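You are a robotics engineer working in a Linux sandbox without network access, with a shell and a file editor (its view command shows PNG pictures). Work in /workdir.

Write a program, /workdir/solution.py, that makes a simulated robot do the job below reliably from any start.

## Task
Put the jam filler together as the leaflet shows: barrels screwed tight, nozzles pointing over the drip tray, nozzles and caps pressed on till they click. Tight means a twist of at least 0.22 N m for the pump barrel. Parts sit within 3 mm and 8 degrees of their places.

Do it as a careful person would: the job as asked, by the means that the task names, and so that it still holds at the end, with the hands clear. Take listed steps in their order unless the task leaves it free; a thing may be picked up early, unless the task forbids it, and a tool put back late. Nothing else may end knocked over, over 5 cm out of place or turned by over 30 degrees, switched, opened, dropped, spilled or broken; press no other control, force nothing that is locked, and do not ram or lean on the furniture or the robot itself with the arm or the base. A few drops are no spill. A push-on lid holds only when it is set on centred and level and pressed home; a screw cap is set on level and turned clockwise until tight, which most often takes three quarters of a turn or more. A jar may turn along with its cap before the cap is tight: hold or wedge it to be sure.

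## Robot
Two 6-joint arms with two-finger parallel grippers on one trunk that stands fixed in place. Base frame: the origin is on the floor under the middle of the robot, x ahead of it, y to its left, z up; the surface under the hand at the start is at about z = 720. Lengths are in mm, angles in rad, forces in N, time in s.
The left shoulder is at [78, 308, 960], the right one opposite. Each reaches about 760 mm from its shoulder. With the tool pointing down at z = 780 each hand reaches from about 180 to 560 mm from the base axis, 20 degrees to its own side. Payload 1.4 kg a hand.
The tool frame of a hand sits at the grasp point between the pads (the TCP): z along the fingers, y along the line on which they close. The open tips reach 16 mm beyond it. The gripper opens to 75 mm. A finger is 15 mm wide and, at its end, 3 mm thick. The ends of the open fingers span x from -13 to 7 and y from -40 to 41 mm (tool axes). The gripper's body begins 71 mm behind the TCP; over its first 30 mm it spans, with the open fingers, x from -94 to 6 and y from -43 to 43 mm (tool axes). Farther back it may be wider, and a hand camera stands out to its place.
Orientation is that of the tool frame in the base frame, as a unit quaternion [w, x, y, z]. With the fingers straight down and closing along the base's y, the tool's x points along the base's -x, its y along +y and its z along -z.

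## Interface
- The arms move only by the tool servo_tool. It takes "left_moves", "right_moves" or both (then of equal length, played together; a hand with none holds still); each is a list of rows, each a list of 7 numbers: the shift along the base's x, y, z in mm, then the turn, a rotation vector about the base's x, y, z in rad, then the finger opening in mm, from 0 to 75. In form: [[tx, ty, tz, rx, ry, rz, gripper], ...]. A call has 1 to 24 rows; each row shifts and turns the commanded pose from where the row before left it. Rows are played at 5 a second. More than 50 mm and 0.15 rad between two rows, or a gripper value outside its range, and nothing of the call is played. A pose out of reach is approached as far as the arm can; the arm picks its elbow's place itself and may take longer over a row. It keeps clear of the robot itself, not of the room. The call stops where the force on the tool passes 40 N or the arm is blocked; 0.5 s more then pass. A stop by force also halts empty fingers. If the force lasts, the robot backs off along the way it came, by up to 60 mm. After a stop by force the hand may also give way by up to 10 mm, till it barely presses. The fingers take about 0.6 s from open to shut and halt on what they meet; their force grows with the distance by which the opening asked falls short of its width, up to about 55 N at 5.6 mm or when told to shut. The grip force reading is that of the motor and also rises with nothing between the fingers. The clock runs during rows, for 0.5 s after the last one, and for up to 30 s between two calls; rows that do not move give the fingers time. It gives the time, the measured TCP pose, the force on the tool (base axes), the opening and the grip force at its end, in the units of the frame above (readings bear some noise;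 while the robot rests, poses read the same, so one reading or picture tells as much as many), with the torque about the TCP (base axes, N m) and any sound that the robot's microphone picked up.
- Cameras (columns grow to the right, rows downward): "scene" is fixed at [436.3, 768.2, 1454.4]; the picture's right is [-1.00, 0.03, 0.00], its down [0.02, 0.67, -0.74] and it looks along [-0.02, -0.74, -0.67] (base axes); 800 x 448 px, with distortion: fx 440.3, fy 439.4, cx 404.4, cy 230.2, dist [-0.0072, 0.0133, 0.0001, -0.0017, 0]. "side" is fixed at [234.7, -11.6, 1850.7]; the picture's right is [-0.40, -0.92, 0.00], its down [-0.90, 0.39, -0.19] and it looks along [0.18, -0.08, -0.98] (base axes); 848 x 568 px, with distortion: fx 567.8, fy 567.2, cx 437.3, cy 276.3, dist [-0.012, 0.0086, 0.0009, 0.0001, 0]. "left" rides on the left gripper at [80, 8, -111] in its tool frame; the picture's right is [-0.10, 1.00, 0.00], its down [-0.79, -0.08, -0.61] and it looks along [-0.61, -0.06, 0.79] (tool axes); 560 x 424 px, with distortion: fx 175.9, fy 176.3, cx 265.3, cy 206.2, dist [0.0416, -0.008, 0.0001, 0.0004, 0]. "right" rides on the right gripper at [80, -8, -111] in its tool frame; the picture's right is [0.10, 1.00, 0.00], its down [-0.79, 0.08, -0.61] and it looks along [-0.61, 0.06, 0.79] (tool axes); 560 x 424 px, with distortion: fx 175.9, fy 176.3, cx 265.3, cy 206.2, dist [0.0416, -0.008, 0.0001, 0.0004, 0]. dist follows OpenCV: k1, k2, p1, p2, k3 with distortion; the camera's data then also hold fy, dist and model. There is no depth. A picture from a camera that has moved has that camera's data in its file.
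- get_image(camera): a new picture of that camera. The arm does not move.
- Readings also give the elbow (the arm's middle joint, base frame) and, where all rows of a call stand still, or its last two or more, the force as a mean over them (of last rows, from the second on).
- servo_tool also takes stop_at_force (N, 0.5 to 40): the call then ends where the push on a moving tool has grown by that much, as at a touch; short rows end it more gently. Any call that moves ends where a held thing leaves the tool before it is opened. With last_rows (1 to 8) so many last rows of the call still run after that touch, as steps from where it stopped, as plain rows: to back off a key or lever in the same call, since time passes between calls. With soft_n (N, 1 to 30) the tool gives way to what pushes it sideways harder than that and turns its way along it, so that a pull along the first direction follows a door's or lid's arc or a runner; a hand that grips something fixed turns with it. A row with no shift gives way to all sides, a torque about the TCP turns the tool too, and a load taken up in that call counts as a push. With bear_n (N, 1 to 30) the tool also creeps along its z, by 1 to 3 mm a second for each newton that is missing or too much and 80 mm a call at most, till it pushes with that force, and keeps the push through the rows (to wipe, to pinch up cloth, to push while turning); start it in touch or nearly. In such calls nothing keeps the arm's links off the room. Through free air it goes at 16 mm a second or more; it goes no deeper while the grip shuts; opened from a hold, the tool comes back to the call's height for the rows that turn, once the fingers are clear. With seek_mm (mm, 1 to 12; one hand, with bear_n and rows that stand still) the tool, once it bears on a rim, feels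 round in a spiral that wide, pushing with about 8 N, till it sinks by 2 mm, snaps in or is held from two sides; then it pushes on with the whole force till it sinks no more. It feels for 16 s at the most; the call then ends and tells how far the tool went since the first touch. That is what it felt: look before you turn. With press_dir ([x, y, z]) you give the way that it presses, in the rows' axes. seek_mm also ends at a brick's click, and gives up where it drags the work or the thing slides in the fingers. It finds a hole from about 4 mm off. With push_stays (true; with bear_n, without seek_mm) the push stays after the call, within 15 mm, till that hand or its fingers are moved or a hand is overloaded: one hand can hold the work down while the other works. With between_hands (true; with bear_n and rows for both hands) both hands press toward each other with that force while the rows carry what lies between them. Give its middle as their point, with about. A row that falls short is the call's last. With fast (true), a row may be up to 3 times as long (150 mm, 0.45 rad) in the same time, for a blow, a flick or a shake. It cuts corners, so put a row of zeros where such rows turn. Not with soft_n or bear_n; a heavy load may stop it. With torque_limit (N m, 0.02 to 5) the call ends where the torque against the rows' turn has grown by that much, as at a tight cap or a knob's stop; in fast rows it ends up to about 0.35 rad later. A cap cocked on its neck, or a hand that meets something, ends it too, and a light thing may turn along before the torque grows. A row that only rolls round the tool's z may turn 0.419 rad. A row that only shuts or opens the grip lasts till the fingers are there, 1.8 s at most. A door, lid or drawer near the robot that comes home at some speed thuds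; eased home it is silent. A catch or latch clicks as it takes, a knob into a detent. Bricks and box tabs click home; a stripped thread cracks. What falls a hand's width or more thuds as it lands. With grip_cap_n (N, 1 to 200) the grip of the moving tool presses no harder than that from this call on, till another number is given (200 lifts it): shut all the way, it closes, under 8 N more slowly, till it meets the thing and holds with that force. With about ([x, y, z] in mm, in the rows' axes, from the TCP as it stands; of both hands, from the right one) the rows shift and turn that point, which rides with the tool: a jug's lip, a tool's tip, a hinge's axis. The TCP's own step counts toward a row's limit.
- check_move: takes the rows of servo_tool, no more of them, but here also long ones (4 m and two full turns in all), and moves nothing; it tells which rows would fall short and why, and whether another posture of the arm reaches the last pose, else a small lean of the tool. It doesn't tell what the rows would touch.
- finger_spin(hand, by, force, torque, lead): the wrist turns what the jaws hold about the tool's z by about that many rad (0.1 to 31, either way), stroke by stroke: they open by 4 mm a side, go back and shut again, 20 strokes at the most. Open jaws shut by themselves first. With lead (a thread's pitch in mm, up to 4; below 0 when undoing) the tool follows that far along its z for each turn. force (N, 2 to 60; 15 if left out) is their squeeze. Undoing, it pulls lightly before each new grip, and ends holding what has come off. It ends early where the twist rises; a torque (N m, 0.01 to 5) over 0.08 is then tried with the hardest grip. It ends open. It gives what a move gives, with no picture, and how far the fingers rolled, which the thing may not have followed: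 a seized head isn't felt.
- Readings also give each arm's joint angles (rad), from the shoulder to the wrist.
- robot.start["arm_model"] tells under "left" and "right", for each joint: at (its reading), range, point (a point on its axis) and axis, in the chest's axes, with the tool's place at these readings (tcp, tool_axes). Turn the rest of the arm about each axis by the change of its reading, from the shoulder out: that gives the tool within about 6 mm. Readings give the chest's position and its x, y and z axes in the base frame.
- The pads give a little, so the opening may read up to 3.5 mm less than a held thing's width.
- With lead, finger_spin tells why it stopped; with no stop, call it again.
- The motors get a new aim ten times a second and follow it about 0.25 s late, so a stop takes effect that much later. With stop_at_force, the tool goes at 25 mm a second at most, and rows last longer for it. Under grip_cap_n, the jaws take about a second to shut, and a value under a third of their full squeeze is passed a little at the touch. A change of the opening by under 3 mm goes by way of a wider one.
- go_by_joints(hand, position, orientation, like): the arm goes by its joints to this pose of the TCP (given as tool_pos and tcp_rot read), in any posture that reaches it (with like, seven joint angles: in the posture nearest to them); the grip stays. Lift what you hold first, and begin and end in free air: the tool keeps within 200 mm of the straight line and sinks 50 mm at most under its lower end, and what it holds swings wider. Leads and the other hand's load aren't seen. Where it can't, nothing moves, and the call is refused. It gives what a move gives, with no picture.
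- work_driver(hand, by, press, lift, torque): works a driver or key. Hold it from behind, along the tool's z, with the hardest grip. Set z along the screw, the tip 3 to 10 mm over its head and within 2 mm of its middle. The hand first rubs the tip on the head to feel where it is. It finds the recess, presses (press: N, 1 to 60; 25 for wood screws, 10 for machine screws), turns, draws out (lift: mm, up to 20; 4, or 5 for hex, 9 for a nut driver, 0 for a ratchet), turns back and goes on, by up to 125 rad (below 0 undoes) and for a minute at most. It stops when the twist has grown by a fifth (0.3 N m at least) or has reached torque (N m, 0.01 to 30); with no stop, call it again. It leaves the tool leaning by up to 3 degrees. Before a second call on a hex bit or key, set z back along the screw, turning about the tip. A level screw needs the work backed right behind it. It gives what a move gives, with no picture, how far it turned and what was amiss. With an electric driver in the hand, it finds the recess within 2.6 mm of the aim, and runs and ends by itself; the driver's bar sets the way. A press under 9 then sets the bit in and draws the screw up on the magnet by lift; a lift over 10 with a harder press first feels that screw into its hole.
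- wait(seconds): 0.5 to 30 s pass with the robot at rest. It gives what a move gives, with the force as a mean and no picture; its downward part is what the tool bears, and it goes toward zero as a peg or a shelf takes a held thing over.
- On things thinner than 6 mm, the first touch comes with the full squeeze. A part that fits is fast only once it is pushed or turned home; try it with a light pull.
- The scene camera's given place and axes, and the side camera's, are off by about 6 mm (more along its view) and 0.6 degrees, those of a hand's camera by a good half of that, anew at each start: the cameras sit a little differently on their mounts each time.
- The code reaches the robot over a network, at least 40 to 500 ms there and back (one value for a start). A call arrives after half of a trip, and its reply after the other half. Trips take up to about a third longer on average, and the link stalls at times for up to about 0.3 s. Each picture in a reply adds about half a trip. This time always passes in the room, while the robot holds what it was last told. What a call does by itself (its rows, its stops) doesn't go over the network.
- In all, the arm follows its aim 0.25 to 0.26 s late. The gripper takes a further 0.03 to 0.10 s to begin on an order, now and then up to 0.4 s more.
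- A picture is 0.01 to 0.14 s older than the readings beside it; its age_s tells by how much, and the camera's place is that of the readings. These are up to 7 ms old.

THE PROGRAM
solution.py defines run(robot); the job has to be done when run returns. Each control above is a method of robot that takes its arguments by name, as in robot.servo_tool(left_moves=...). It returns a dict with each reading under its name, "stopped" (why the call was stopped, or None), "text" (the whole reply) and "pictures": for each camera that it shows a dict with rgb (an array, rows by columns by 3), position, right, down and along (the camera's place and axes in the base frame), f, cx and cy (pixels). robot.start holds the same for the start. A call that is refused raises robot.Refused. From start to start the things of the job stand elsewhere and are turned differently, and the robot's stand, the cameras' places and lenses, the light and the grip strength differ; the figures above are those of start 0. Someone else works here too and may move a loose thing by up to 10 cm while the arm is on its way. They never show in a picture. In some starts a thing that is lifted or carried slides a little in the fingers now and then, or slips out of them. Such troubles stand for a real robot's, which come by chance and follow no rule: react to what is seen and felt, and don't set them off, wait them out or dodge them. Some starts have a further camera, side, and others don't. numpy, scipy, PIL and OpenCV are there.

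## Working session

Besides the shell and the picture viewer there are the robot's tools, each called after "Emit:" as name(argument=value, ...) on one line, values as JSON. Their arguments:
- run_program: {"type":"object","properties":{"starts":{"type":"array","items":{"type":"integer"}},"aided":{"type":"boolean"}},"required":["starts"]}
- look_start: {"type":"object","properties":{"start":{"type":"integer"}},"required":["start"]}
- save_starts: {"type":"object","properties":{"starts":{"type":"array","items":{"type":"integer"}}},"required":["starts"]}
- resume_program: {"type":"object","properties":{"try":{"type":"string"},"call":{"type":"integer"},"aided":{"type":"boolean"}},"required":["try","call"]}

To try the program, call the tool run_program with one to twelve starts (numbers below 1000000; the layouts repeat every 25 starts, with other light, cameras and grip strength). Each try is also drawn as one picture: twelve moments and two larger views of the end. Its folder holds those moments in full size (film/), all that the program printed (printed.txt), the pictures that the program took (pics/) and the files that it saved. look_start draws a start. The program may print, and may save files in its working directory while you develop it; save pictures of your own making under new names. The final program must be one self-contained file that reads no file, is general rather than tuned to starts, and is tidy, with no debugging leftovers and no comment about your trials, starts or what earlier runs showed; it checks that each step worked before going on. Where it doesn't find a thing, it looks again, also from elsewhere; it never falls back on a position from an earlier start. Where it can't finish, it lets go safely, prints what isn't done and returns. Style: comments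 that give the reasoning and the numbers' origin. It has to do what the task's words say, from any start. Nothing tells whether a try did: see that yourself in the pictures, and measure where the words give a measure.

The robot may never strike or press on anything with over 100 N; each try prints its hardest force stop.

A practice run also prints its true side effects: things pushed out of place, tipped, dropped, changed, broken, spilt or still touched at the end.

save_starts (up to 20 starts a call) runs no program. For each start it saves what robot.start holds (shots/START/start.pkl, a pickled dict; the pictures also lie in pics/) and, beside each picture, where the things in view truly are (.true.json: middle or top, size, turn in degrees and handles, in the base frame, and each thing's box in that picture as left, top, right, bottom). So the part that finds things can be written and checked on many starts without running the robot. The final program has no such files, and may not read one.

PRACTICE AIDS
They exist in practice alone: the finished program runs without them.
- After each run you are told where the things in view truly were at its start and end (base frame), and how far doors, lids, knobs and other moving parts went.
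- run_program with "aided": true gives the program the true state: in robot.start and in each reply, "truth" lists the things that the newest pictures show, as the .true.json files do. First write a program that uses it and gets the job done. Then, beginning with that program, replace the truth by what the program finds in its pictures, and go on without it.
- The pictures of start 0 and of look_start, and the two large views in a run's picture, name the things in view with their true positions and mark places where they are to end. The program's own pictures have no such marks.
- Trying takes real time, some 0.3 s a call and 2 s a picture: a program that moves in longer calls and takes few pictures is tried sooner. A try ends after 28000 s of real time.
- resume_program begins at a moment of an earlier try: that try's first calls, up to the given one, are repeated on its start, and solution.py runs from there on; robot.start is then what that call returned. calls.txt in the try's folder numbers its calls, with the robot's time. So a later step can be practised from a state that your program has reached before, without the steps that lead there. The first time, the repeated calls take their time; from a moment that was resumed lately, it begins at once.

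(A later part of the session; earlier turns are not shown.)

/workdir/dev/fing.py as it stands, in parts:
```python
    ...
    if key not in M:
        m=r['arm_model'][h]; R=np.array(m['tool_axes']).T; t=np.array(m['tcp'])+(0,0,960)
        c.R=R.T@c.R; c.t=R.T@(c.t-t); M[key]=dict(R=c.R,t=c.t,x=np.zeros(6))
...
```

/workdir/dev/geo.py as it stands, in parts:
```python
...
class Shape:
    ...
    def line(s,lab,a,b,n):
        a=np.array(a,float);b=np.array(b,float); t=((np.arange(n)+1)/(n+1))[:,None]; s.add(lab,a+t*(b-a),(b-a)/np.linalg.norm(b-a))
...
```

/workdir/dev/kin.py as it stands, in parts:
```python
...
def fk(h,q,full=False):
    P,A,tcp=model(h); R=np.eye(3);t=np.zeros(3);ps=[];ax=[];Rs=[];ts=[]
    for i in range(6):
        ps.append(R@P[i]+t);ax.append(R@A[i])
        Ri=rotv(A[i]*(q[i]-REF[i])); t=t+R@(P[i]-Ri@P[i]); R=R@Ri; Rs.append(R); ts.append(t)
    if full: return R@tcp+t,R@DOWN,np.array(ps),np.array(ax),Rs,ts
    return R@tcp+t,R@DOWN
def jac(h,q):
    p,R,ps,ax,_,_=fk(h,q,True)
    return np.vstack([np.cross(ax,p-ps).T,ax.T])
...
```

```bash
mkdir -p /workdir/src && cd /workdir/src && cat > m1_kin.py <<'E'
import cv2
import numpy as np
from scipy.spatial.transform import Rotation

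HANDS = ("left", "right")
UP = np.array([0.0, 0.0, 1.0])
TABLE = 720.0                       # height of the work surface, from the task


# --------------------------------------------------------------------------
# Rigid motions, as 4 x 4 matrices (stacks of them where that saves loops)
# --------------------------------------------------------------------------

def turn(axis, angle):
    """Rotation about the x (0), y (1) or z (2) axis."""
    angle = np.asarray(angle, float)
    i, j = (axis + 1) % 3, (axis + 2) % 3
    out = np.zeros(angle.shape + (4, 4))
    out[..., axis, axis] = out[..., 3, 3] = 1
    out[..., i, i] = out[..., j, j] = np.cos(angle)
    out[..., j, i] = np.sin(angle)
    out[..., i, j] = -np.sin(angle)
    return out


def shift(x, y=None, z=None):
    v = np.asarray(x, float) if y is None else np.stack(np.broadcast_arrays(x, y, z), -1)
    out = np.zeros(v.shape[:-1] + (4, 4)) + np.eye(4)
    out[..., :3, 3] = v
    return out


def motion(step):
    """The motion of a shift (3 numbers) and a rotation vector (3 more)."""
    out = shift(step[:3])
    out[:3, :3] = cv2.Rodrigues(np.array(step[3:6], float))[0]
    return out


def between(a, b):
    """Shift and rotation vector, in the outer frame's axes, that take pose a to pose b."""
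    spin = Rotation.from_matrix(b[..., :3, :3] @ np.swapaxes(a[..., :3, :3], -1, -2))
    return np.concatenate([b[..., :3, 3] - a[..., :3, 3], spin.as_rotvec()], -1)


def stepped(pose, step):
    """The pose shifted, and turned about its own origin, in the outer frame's axes."""
    out = pose.copy()
    out[:3, :3] = motion(step)[:3, :3] @ pose[:3, :3]
    out[:3, 3] += step[:3]
    return out


def inv(pose):
    return np.linalg.inv(pose)


def apply(pose, points):
    return np.asarray(points, float) @ np.swapaxes(pose[..., :3, :3], -1, -2) + (
        pose[:3, 3] if pose.ndim == 2 else pose[..., None, :3, 3])


def yaw_of(pose):
    return np.arctan2(pose[..., 1, 0], pose[..., 0, 0])


def lean_of(pose):
    return float(np.arccos(np.clip(pose[2, 2], -1, 1)))


def wrap(angle):
    return (angle + np.pi) % (2 * np.pi) - np.pi


def norm(v):
    return np.linalg.norm(v, axis=-1)


DOWN = np.diag([-1.0, 1.0, -1.0, 1.0])


def tool(heading, tilt):
    """Fingers leaning by tilt from straight down toward heading; they close on a level line."""
    return turn(2, heading) @ turn(1, -np.asarray(tilt)) @ DOWN


# --------------------------------------------------------------------------
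# Arm kinematics. The lengths and joint ranges are those of robot.start["arm_model"].
# --------------------------------------------------------------------------

SIDE = {"left": 1.0, "right": -1.0}
UPPER, FORE, WRIST = 264.0, (245.0, 60.0), 74.0
WRIST_TO_TCP = np.array([44.0, 0.0, 166.3])
JOINT_LOW = np.array([-2.583, -1.536, 0.035, -1.536, 0.035, -2.059])
JOINT_HIGH = np.array([3.019, 2.059, 3.054, 1.536, 3.107, 2.059])
JOINT_AXES = (2, 1, 1, 1, 0, 2)


def shoulder(hand):
    return np.array([60.0, 300.0 * SIDE[hand], 960.0])


def chain(hand, q):
    """The frames of the six joints, and last that of the tool."""
    s, q = SIDE[hand], np.asarray(q, float)
    steps = ((shoulder(hand), -s * q[..., 0]), ((20, 0, 0), q[..., 1]),
             ((0, 0, UPPER), q[..., 2] - np.pi / 2), ((FORE[0], 0, FORE[1]), q[..., 3] - np.pi / 2),
             ((0, 0, -WRIST), s * (q[..., 4] - np.pi / 2)), ((0, 0, 0), s * q[..., 5]))
    frames = [np.eye(4)]
    for axis, (offset, angle) in zip(JOINT_AXES, steps):
        frames.append(frames[-1] @ shift(offset) @ turn(axis, angle))
    return frames[1:] + [frames[-1] @ DOWN @ shift(WRIST_TO_TCP)]


def forward(hand, q):
    return chain(hand, q)[-1]


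def joint_lines(hand, frames):
    """A point on each joint's axis, and the axis."""
    s = SIDE[hand]
    axes = [f[..., :3, a] * k for f, a, k in zip(frames, JOINT_AXES, (-s, 1, 1, 1, s, s))]
    return np.stack([f[..., :3, 3] for f in frames[:6]], -2), np.stack(axes, -2)


def inverse(hand, pose):
    """Joint angles with the elbow up, and how far (rad) they keep from every limit."""
    s = SIDE[hand]
    wrist = pose[..., :3, 3] - pose[..., :3, :3] @ WRIST_TO_TCP - shoulder(hand)
    swing = np.arctan2(wrist[..., 1], wrist[..., 0])
    m = turn(2, -swing) @ pose @ DOWN
    pitch = np.arctan2(m[..., 0, 2], m[..., 2, 2])
    u = np.hypot(wrist[..., 0], wrist[..., 1]) - 20 + WRIST * np.sin(pitch)
    z = wrist[..., 2] + WRIST * np.cos(pitch)
    fore = np.hypot(*FORE)
    cos = (u * u + z * z - UPPER ** 2 - fore ** 2) / (2 * UPPER * fore)
    bend = np.arccos(np.clip(cos, -1, 1))
    q2 = np.arctan2(u, z) - np.arctan2(fore * np.sin(bend), UPPER + fore * np.cos(bend))
    q3 = bend + np.arctan2(FORE[1], FORE[0])
    q = np.stack([-s * swing, q2, q3, pitch - q2 - q3 + np.pi,
                  np.pi / 2 - s * np.arcsin(np.clip(m[..., 1, 2], -1, 1)),
                  s * np.arctan2(m[..., 1, 0], m[..., 1, 1])], -1)
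    # A nearly straight elbow is a limit too: there small steps of the tool need large ones of the joints.
    room = np.minimum(np.minimum(q - JOINT_LOW, JOINT_HIGH - q).min(-1), bend - 0.2)
    return q, np.where(cos > 1, 0.8 - cos, room)
E
cd /workdir && python - <<'E'
import sys; sys.path[:0]=['src','dev']
import kin
from m1_kin import *
rng=np.random.default_rng(0)
for h in HANDS:
    q=np.array([0,.6,1.3,1,1.57,0])+rng.uniform(-.5,.5,(5,6))
    T=forward(h,q); q2,room=inverse(h,T)
    print(np.abs(q-q2).max(), room, max(np.abs(kin.fk(h,a)[0]-t[:3,3]).max()+np.abs(kin.fk(h,a)[1]-t[:3,:3]).max() for a,t in zip(q,T)))
    P,A=joint_lines(h,chain(h,q[0])); J=np.vstack([np.cross(A,T[0,:3,3]-P).T,A.T]); print(np.abs(J-kin.jac(h,q[0])).max())
E
cat > solution.py <<'E'
import sys; sys.path[:0]=['/workdir/src']
from m1_kin import *
import pickle
np.set_printoptions(precision=1,suppress=True,linewidth=170)
def run(robot):
    h='left'; L=[]
    def goj(T):
        q,room=inverse(h,T); x,y,z,w=Rotation.from_matrix(T[:3,:3]).as_quat()
        robot.go_by_joints(hand=h,position=T[:3,3].tolist(),orientation=[w,x,y,z],like=np.insert(q,2,0).tolist())
    T=shift(560,250,900)@tool(-0.2,0.45); goj(T); st={'T':T}
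    def sv(tag,steps,**k):
        r=robot.servo_tool(left_moves=[list(map(float,s))+[0.] for s in steps],**k)
        for s in steps: st['T']=stepped(st['T'],np.array(s,float))
        q=np.delete(r['left_joint angles'],2); qc=inverse(h,st['T'])[0]
        print(tag,r['time_s'],'e',np.array(r['left_tool_pos'])-st['T'][:3,3],'dq',(q-qc)*1e3,'F',np.array(r['left_ft_force']),r['stopped'])
    Z=[0]*6
    for i in range(4): sv('still',[Z]*3)
    for ax in (0,1,2):
        for sg in (1,-1):
            for i in range(5):
                s=np.zeros(6); s[ax]=sg*1.0; sv(f'{ax}{sg:+}',[s])
    for rep in range(3):
        sv('up',[[0,0,20,0,0,0]]); sv('down',[[0,0,-5,0,0,0]]*4)
    # dither in joint space
    for amp in (0.012,0.02,0.03):
      for rep in range(3):
        sv('jump',[[(-1)**rep*10,(-1)**rep*10,0,0,0,0]])
        qc=inverse(h,st['T'])[0]; P=[st['T']]+[forward(h,qc+a*amp*np.array([.5,.6,-.8,1,1,1])) for a in (1,1,-.8,-.8,.6,.6,-.45,-.45,.3,.3,-.15,-.15,0)]
        sv(f'dither{amp}',[between(a,b) for a,b in zip(P,P[1:])])
E
```

```text
2.220446049250313e-15 [0.401 0.101 0.86  0.388 0.055] 4.548583731889266e-13
4.547473508864641e-13
1.1102230246251565e-15 [0.315 0.678 0.146 0.797 0.24 ] 4.547473508864641e-13
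2.2737367544323206e-13
```

Emit:
run_program(starts=[4,22], aided=true)

```text
start 4: the program ran to its end; ended at 74 s after 59 calls; force stops 0; side effects: none; picture: runs/007_start4/film.png
truly, at the start (base frame, mm): drip tray middle [346.0, -260.0, 729.0], turned -91.0 degrees; pump valve middle [317.0, 147.0, 730.0], turned -71.0 degrees; seal ring middle [404.0, 121.0, 724.0], turned 152.0 degrees; piston middle [672.0, 149.0, 769.0], turned 165.0 degrees; pump valve middle [587.0, 248.0, 730.0], turned 21.0 degrees; seal ring middle [583.0, 318.0, 724.0], turned -19.0 degrees; piston middle [672.0, 76.0, 769.0], turned -95.0 degrees; push bar middle [351.0, -44.0, 732.0], turned -84.0 degrees; jam hopper middle [650.0, -279.0, 787.0], turned -95.0 degrees; follower plate middle [451.0, -226.0, 750.0], turned -79.0 degrees; hopper lid middle [439.0, 315.0, 736.0], turned -88.0 degrees; pump barrel middle [566.0, 170.0, 755.0], turned -34.0 degrees; piston cap middle [312.0, 92.0, 731.0], turned 158.0 degrees; filling nozzle middle [553.0, -215.0, 747.0], turned -95.0 degrees; pump barrel middle [486.0, 203.0, 755.0], turned -160.0 degrees; piston cap middle [450.0, -318.0, 731.0], turned -110.0 degrees
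truly, at the end (base frame, mm): drip tray middle [346.0, -260.0, 729.0], turned -91.0 degrees; pump valve middle [317.0, 147.0, 730.0], turned -71.0 degrees; seal ring middle [404.0, 121.0, 724.0], turned 152.0 degrees; piston middle [672.0, 149.0, 769.0], turned 165.0 degrees; pump valve middle [587.0, 248.0, 730.0], turned 21.0 degrees; seal ring middle [583.0, 318.0, 724.0], turned -19.0 degrees; piston middle [672.0, 76.0, 769.0], turned -95.0 degrees; push bar middle [351.0, -44.0, 732.0], turned -84.0 degrees; jam hopper middle [650.0, -279.0, 787.0], turned -95.0 degrees; follower plate middle [451.0, -226.0, 750.0], turned -79.0 degrees; hopper lid middle [439.0, 315.0, 736.0], turned -88.0 degrees; pump barrel middle [566.0, 170.0, 755.0], turned -34.0 degrees; piston cap middle [312.0, 92.0, 731.0], turned 158.0 degrees; filling nozzle middle [553.0, -215.0, 747.0], turned -95.0 degrees; pump barrel middle [486.0, 203.0, 755.0], turned -160.0 degrees; piston cap middle [450.0, -318.0, 731.0], turned -110.0 degrees
.2 -5.1  2.8 -2.3] F [3.5 0.  0.6] None
2-1 29.0 e [-0.7  0.9 -1.4] dq [ 0.3  0.6  4.  -1.5  2.8 -2.3] F [ 1.  -0.2 -0.1] None
2-1 29.8 e [-0.8  0.5 -0.3] dq [ 0.3  0.1  1.8  2.2  2.8 -2.3] F [ 2.2 -0.4  1.3] None
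2-1 30.6 e [-2.9  0.5 -1.7] dq [ 0.3 -2.4  5.7  5.9  2.8 -2.3] F [ 1.8 -0.3  1.2] None
up 31.4 e [ 4.3  0.6 -3.5] dq [  0.3   4.6   9.5 -29.    2.8  -4.3] F [-0.2  0.1 -0.4] None
down 32.8 e [-2.7  1.4  0.7] dq [ 0.3 -2.4 -1.3 12.9  2.8 -2.3] F [ 1.6 -0.6  0.9] None
up 33.6 e [ 4.2  1.3 -2.4] dq [ -1.7   4.6   5.5 -24.    2.8  -4.3] F [ 1.1  0.5 -0.8] None
down 35.0 e [-1.5  0.9  1.8] dq [ 0.3 -2.4 -4.3 12.9  2.8 -2.3] F [1.1 0.  0.3] None
up 35.8 e [ 5.3  0.  -0.4] dq [  0.3   4.6  -2.5 -20.    2.8  -2.3] F [ 0.5 -0.2 -0.5] None
down 37.2 e [-2.8  0.4  0.1] dq [ 0.3 -4.4  2.7  8.9  2.8 -2.3] F [ 1.   0.1 -0.1] None
jump 38.0 e [2.  0.  2.3] dq [  3.   -7.7   9.1 -17.3  10.6   9.2] F [-3.7  0.5 -0.9] None
dither0.012 41.2 e [ 1.  -0.2  0.9] dq [ 2.  -2.7  1.1 -5.3  3.6  4.2] F [-2.5 -0.6 -0.9] None
jump 42.0 e [-3.8 -0.1 -3.5] dq [ 0.3  4.6  0.7 12.9 -2.2 -6.3] F [3.3 0.5 0.1] None
dither0.012 45.2 e [ 0.4 -0.6  0.7] dq [ 1.3 -0.4 -2.3  0.9 -0.2  0.7] F [ 0.1 -0.2  0. ] None
jump 46.0 e [1.2 0.9 2.6] dq [  0.  -11.7  13.1 -17.3   5.6   9.2] F [-3.8 -0.6 -0.5] None
dither0.012 49.2 e [-0.6  0.4 -0.9] dq [ 0.   2.3 -0.9  3.7  0.6  0.2] F [ 3.1 -1.3 -0.2] None
jump 50.0 e [2.5 1.4 1. ] dq [ -1.1  -4.9  10.5 -18.7   8.1  10. ] F [-4.8  0.8 -1.5] None
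dither0.02 53.2 e [ 0.7  0.1 -0.6] dq [-1.1  3.1 -3.5  0.3 -0.9 -1. ] F [ 3.  -0.2  0.6] None
jump 54.0 e [-1.5  2.  -1.8] dq [ -5.    9.3 -11.9  19.7  -8.4 -13.8] F [4.1 0.5 0.6] None
dither0.02 57.4 e [-2.5 -0.3 -2.6] dq [ 0.  -2.7 13.1 -3.3 -1.4  2.2] F [ 4.  -0.5  1. ] None
jump 58.2 e [2.5 0.  3.6] dq [  0.9  -8.9   5.5 -14.7   6.1  11. ] F [-4.9  0.8 -0.5] None
dither0.02 61.4 e [-2.3  0.1 -2.5] dq [ 0.9 -1.9 10.5 -0.7 -0.9  1. ] F [-0.1 -0.3 -0.7] None
jump 62.2 e [2.5 1.4 1.3] dq [ -1.1 -11.   18.2 -25.6   7.1   9. ] F [-4.1 -0.5 -0.6] None
dither0.03 65.4 e [-0.9  1.2 -1.7] dq [-3.1  3.   2.2  0.4  0.1 -1. ] F [ 4.3 -0.1 -0.5] None
jump 66.2 e [-2.8 -0.6 -3. ] dq [ -1.1   7.1  -3.5  12.3  -7.9 -10. ] F [ 4.3 -0.3  0.3] None
dither0.03 69.4 e [1.6 0.  1.3] dq [ 0.9  0.1 -3.5 -2.7 -0.9 -1. ] F [1.7 0.3 0.4] None
jump 70.2 e [ 3.  -0.2  2.8] dq [  0.9  -4.    0.2 -11.6   8.1   6. ] F [-4.2 -0.5 -0.8] None
dither0.03 73.5 e [ 0.3  1.2 -1.3] dq [-3.1  1.   2.2 -2.6 -1.9 -6. ] F [-3.5  0.  -1. ] None

start 22: the program ran to its end; ended at 73 s after 59 calls; force stops 0; side effects: none; picture: runs/007_start22/film.png
truly, at the start (base frame, mm): drip tray middle [407.0, -192.0, 729.0], turned -101.0 degrees; pump valve middle [515.0, 332.0, 730.0], turned -92.0 degrees; seal ring middle [451.0, 359.0, 724.0], turned -74.0 degrees; piston middle [732.0, 210.0, 769.0], turned -175.0 degrees; pump valve middle [451.0, 432.0, 730.0], turned -35.0 degrees; seal ring middle [370.0, 258.0, 724.0], turned -127.0 degrees; piston middle [564.0, 256.0, 769.0], turned -67.0 degrees; push bar middle [376.0, 70.0, 732.0], turned 96.0 degrees; jam hopper middle [679.0, -160.0, 787.0], turned -95.0 degrees; follower plate middle [511.0, -313.0, 750.0], turned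 74.0 degrees; hopper lid middle [612.0, 421.0, 736.0], turned 22.0 degrees; pump barrel middle [648.0, 262.0, 755.0], turned -55.0 degrees; piston cap middle [440.0, 246.0, 731.0], turned -81.0 degrees; filling nozzle middle [583.0, -97.0, 747.0], turned -95.0 degrees; pump barrel middle [745.0, 378.0, 755.0], turned -131.0 degrees; piston cap middle [385.0, -80.0, 731.0], turned -2.0 degrees
truly, at the end (base frame, mm): drip tray middle [407.0, -192.0, 729.0], turned -101.0 degrees; pump valve middle [515.0, 332.0, 730.0], turned -92.0 degrees; seal ring middle [451.0, 359.0, 724.0], turned -74.0 degrees; piston middle [732.0, 210.0, 769.0], turned -175.0 degrees; pump valve middle [451.0, 432.0, 730.0], turned -35.0 degrees; seal ring middle [370.0, 258.0, 724.0], turned -127.0 degrees; piston middle [564.0, 256.0, 769.0], turned -67.0 degrees; push bar middle [376.0, 70.0, 732.0], turned 96.0 degrees; jam hopper middle [679.0, -160.0, 787.0], turned -95.0 degrees; follower plate middle [511.0, -313.0, 750.0], turned 74.0 degrees; hopper lid middle [612.0, 421.0, 736.0], turned 22.0 degrees; pump barrel middle [648.0, 262.0, 755.0], turned -55.0 degrees; piston cap middle [440.0, 246.0, 731.0], turned -81.0 degrees; filling nozzle middle [583.0, -97.0, 747.0], turned -95.0 degrees; pump barrel middle [745.0, 378.0, 755.0], turned -131.0 degrees; piston cap middle [385.0, -80.0, 731.0], turned -2.0 degrees
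3  4.1 -5.8 -0.1  0.8 -6.3] F [0.9 0.4 0. ] None
2-1 28.8 e [ 1.2  0.8 -0.1] dq [ 0.3  3.6 -9.   3.5  0.8 -6.3] F [1.  0.5 0.1] None
2-1 29.6 e [0.3 1.2 0. ] dq [-1.7  3.1 -8.2  7.2  0.8 -6.3] F [2.  0.5 1.1] None
2-1 30.4 e [-1.3  0.9 -1.4] dq [ 0.3  4.6 -4.3  8.9  0.8 -6.3] F [ 3.  -0.5  0.8] None
up 31.2 e [ 3.   0.7 -4.3] dq [  0.3   4.6  11.5 -25.    0.8  -6.3] F [ 0.2 -0.2 -0.9] None
down 32.6 e [-2.7  0.6 -0.8] dq [ 1.3  1.6 -2.3 14.9  0.8 -6.3] F [1.9 0.4 0.6] None
up 33.4 e [ 4.5  1.  -0.3] dq [ -1.7   4.6  -2.5 -17.    0.8  -6.3] F [-0.3 -0.4 -1.7] None
down 34.8 e [-0.4  0.6  1.4] dq [  0.3   1.6 -11.3  14.9   0.8  -6.3] F [ 0.1 -0.1  0.9] None
up 35.5 e [ 4.4 -0.5 -1.6] dq [  1.3   4.6   2.5 -20.    0.8  -6.3] F [-1.1  0.8 -1.9] None
down 36.9 e [-1.7  1.2  0.5] dq [ 0.3  1.6 -8.3 14.9  0.8 -6.3] F [0.7 0.3 0.8] None
jump 37.8 e [ 2.8 -0.3  1.8] dq [  2.   -2.7   2.1 -14.3   9.6  11.2] F [-3.6  1.9 -0.2] None
dither0.012 40.9 e [ 0.2  0.5 -0.6] dq [ 0.   1.3  1.1 -1.3  3.6  2.2] F [-2.7 -0.6 -1. ] None
jump 41.7 e [-2.7  0.9 -2.2] dq [-1.7  8.6 -8.3 17.9 -4.2 -6.3] F [ 4.2 -1.5 -0.2] None
dither0.012 44.9 e [-2.  -0.4 -1.7] dq [1.3 1.6 4.7 3.9 0.8 0.7] F [ 1.7 -0.3 -1.4] None
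jump 45.7 e [ 1.2 -0.3  2.6] dq [  2.  -12.7  16.1 -19.3   9.6  11.2] F [-4.1 -0.6 -0.3] None
dither0.012 48.9 e [ 0.1 -0.2  0.6] dq [ 0.  -4.7  6.1 -5.3  0.6  2.2] F [-4.3  0.1 -0.1] None
jump 49.7 e [2.5 0.  2.2] dq [  2.9  -8.9  12.5 -21.7   8.1  11. ] F [-4.3  0.1 -1.2] None
dither0.02 52.9 e [-0.4 -0.3 -0.4] dq [ 0.9 -1.9  5.5 -2.7  1.1  1. ] F [-2.9  0.4 -1. ] None
jump 53.7 e [-3.6  0.  -3.4] dq [-2.   6.3 -0.9 15.7 -6.4 -9.8] F [3.3 0.2 0.7] None
dither0.02 56.9 e [-1.7 -0.1 -1.2] dq [ 0.  -0.7  6.1  1.7  0.6  0.2] F [ 3.7 -0.5  0.7] None
jump 57.7 e [2.3 1.8 2. ] dq [ -1.1 -10.9  15.5 -23.7   8.1   8. ] F [-3.6  0.4 -1. ] None
dither0.02 61.0 e [1.7 0.5 1.2] dq [ -1.1   5.1 -12.5   4.3   1.1  -1. ] F [-1.8  0.3  0.1] None
jump 61.8 e [ 2.9 -0.2  2. ] dq [  0.9  -4.    2.2 -13.6   8.1   9. ] F [-4.5 -0.7 -0.9] None
dither0.03 65.0 e [-1.5 -0.1 -2.7] dq [0.9 1.  6.2 0.4 0.1 1. ] F [ 4.1 -0.3 -1. ] None
jump 65.8 e [-3.   0.3 -2.7] dq [ -3.1   3.1   1.5  11.3  -7.9 -13. ] F [5.  0.2 0.5] None
dither0.03 69.0 e [-1.5  0.9 -2.6] dq [-3.1  3.1  1.5  4.3 -1.9 -3. ] F [ 3.1 -0.2  0.6] None
jump 69.8 e [2.5 0.6 3.6] dq [ -1.1 -13.   14.2 -21.6   5.1   8. ] F [-4.3  0.6 -1.3] None
dither0.03 73.0 e [-0.5  0.2 -2.1] dq [-1.1  1.   4.2 -2.6  0.1 -1. ] F [-1.8  0.6 -0.3] None
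```

```bash
cd /workdir; head -36 runs/007_start4/printed.txt; tail -2 runs/007_start4/calls.txt | cut -c1-600
```

```text
still 2.8 e [-1.6  0.9  0.4] dq [ 0.3 -2.4 -1.3  7.9  2.8 -4.3] F [0.8 0.4 1. ] None
still 4.0 e [-1.7  0.9  0.3] dq [ 0.3 -0.4 -1.3  7.9  2.8 -4.3] F [0.7 0.3 1.5] None
still 5.2 e [-1.7  1.   0.2] dq [ 0.3 -0.4 -1.3  7.9  2.8 -4.3] F [1.3 0.  0.6] None
still 6.4 e [-1.8  1.   0.1] dq [ 0.3 -0.4  0.7  7.9  2.8 -4.3] F [ 0.6 -0.4  0.3] None
0+1 7.2 e [-2.3  0.7  0.3] dq [ 0.5 -4.9  5.1  4.9  2.9 -4.1] F [-3.8  0.7 -1.6] None
0+1 8.0 e [-0.1  0.   1.8] dq [ 1.7 -2.3 -1.3  2.8  3.  -2. ] F [-4.3  0.  -0.5] None
0+1 8.8 e [-0.1  0.6  2.2] dq [ 0.9 -4.9  2.2 -0.2  1.1 -1.8] F [-4.4  0.5 -1.3] None
0+1 9.6 e [-0.3  0.7  2. ] dq [-0.9 -8.4  6.9 -3.3  1.1 -1.6] F [-3.7  0.8 -1.2] None
0+1 10.4 e [1.2 0.4 1.6] dq [ 1.3 -4.   0.6 -6.5  1.2 -1.4] F [-4.2  0.5 -0.5] None
0-1 11.2 e [1.9 0.6 1.6] dq [-0.9  0.6 -4.1 -3.3  1.1 -1.6] F [ 2.4 -0.7  0.2] None
0-1 12.1 e [ 0.3  1.  -1. ] dq [-1.1  3.1 -0.8 -0.2  1.1 -1.8] F [ 3.8 -0.5 -0.3] None
0-1 12.8 e [ 0.3  1.1 -1.3] dq [-1.3  4.7 -3.3  2.8  1.  -2. ] F [4.9 0.3 0.1] None
0-1 13.7 e [ 0.1  1.1 -0.7] dq [-1.5  4.1 -5.9  5.9  0.9 -2.1] F [ 5.  -0.6  0.1] None
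0-1 14.5 e [-2.5  0.5 -2.3] dq [ 0.3  2.6  2.7  7.9  2.8 -2.3] F [4.4 0.4 0.7] None
1+1 15.3 e [-2.5  0.4 -1.6] dq [ 0.4  2.   2.   8.   3.7 -0.4] F [ 3.5 -0.4  0.7] None
1+1 16.1 e [-2.6 -0.3 -1.6] dq [ 2.5  0.4  1.4  8.2  4.6 -0.5] F [ 3.9 -0.7  0. ] None
1+1 16.9 e [-2.7  0.3 -2.1] dq [0.7 0.7 2.8 8.3 5.6 1.4] F [ 3.4 -0.4  0.8] None
1+1 17.7 e [-2.4  0.1 -2.4] dq [1.8 3.1 2.3 8.4 6.5 3.3] F [-0.1  0.   0.3] None
1+1 18.5 e [-2.4  0.2 -2.3] dq [1.9 1.4 2.7 6.5 7.4 5.3] F [ 3.7 -1.   0.1] None
1-1 19.3 e [-2.3  1.2 -2.4] dq [-0.2  1.1  3.3  6.4  6.5  3.3] F [ 1.3 -0.3  0.3] None
1-1 20.1 e [-2.8  0.7 -2.1] dq [0.7 0.7 3.8 6.3 5.6 1.4] F [ 1.  -0.4 -1.4] None
1-1 20.9 e [-2.6  1.  -2.4] dq [ 0.5  0.4  4.4  6.2  4.6 -0.5] F [ 0.6  0.1 -1.2] None
1-1 21.7 e [-2.6  1.6 -2.4] dq [-1.6  0.   5.   6.   3.7 -2.4] F [ 0.9 -0.5  0. ] None
1-1 22.5 e [-2.7  1.1 -2.1] dq [ 0.3 -0.4  5.7  5.9  2.8 -2.3] F [ 1.5 -0.1 -0.2] None
2+1 23.3 e [-2.4  1.2 -2.7] dq [-1.7  0.1  7.8  2.2  2.8 -2.3] F [-1.4  0.5 -0.9] None
2+1 24.1 e [-1.8  1.2 -3.4] dq [ 0.3  2.6  9.  -1.5  2.8 -2.3] F [-0.6  1.  -1.4] None
2+1 24.9 e [-1.7  1.1 -4.1] dq [ 0.3  1.1 12.2 -5.1  2.8 -2.3] F [-0.6 -0.5 -0.3] None
2+1 25.7 e [-0.7  0.6 -3.7] dq [ 0.3  1.5 10.4 -8.8  2.8 -2.3] F [-0.5  0.  -0.8] None
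2+1 26.5 e [-0.5  0.4 -3.7] dq [  0.3   2.   13.7 -12.5   2.8  -2.3] F [ 0.6 -0.6 -1.2] None
2-1 27.3 e [-0.5  0.4 -2.7] dq [ 0.3 -0.5 10.4 -8.8  2.8 -2.3] F [ 1.6 -0.7 -0.1] None
2-1 28.1 e [-0.6  0.3 -1.8] dq [ 1.3 -0.9  7.2 -5.1  2.8 -2.3] F [3.5 0.  0.6] None
2-1 29.0 e [-0.7  0.9 -1.4] dq [ 0.3  0.6  4.  -1.5  2.8 -2.3] F [ 1.  -0.2 -0.1] None
2-1 29.8 e [-0.8  0.5 -0.3] dq [ 0.3  0.1  1.8  2.2  2.8 -2.3] F [ 2.2 -0.4  1.3] None
2-1 30.6 e [-2.9  0.5 -1.7] dq [ 0.3 -2.4  5.7  5.9  2.8 -2.3] F [ 1.8 -0.3  1.2] None
up 31.4 e [ 4.3  0.6 -3.5] dq [  0.3   4.6   9.5 -29.    2.8  -4.3] F [-0.2  0.1 -0.4] None
down 32.8 e [-2.7  1.4  0.7] dq [ 0.3 -2.4 -1.3 12.9  2.8 -2.3] F [ 1.6 -0.6  0.9] None
58 70.2 s servo_tool
59 73.5 s servo_tool
```

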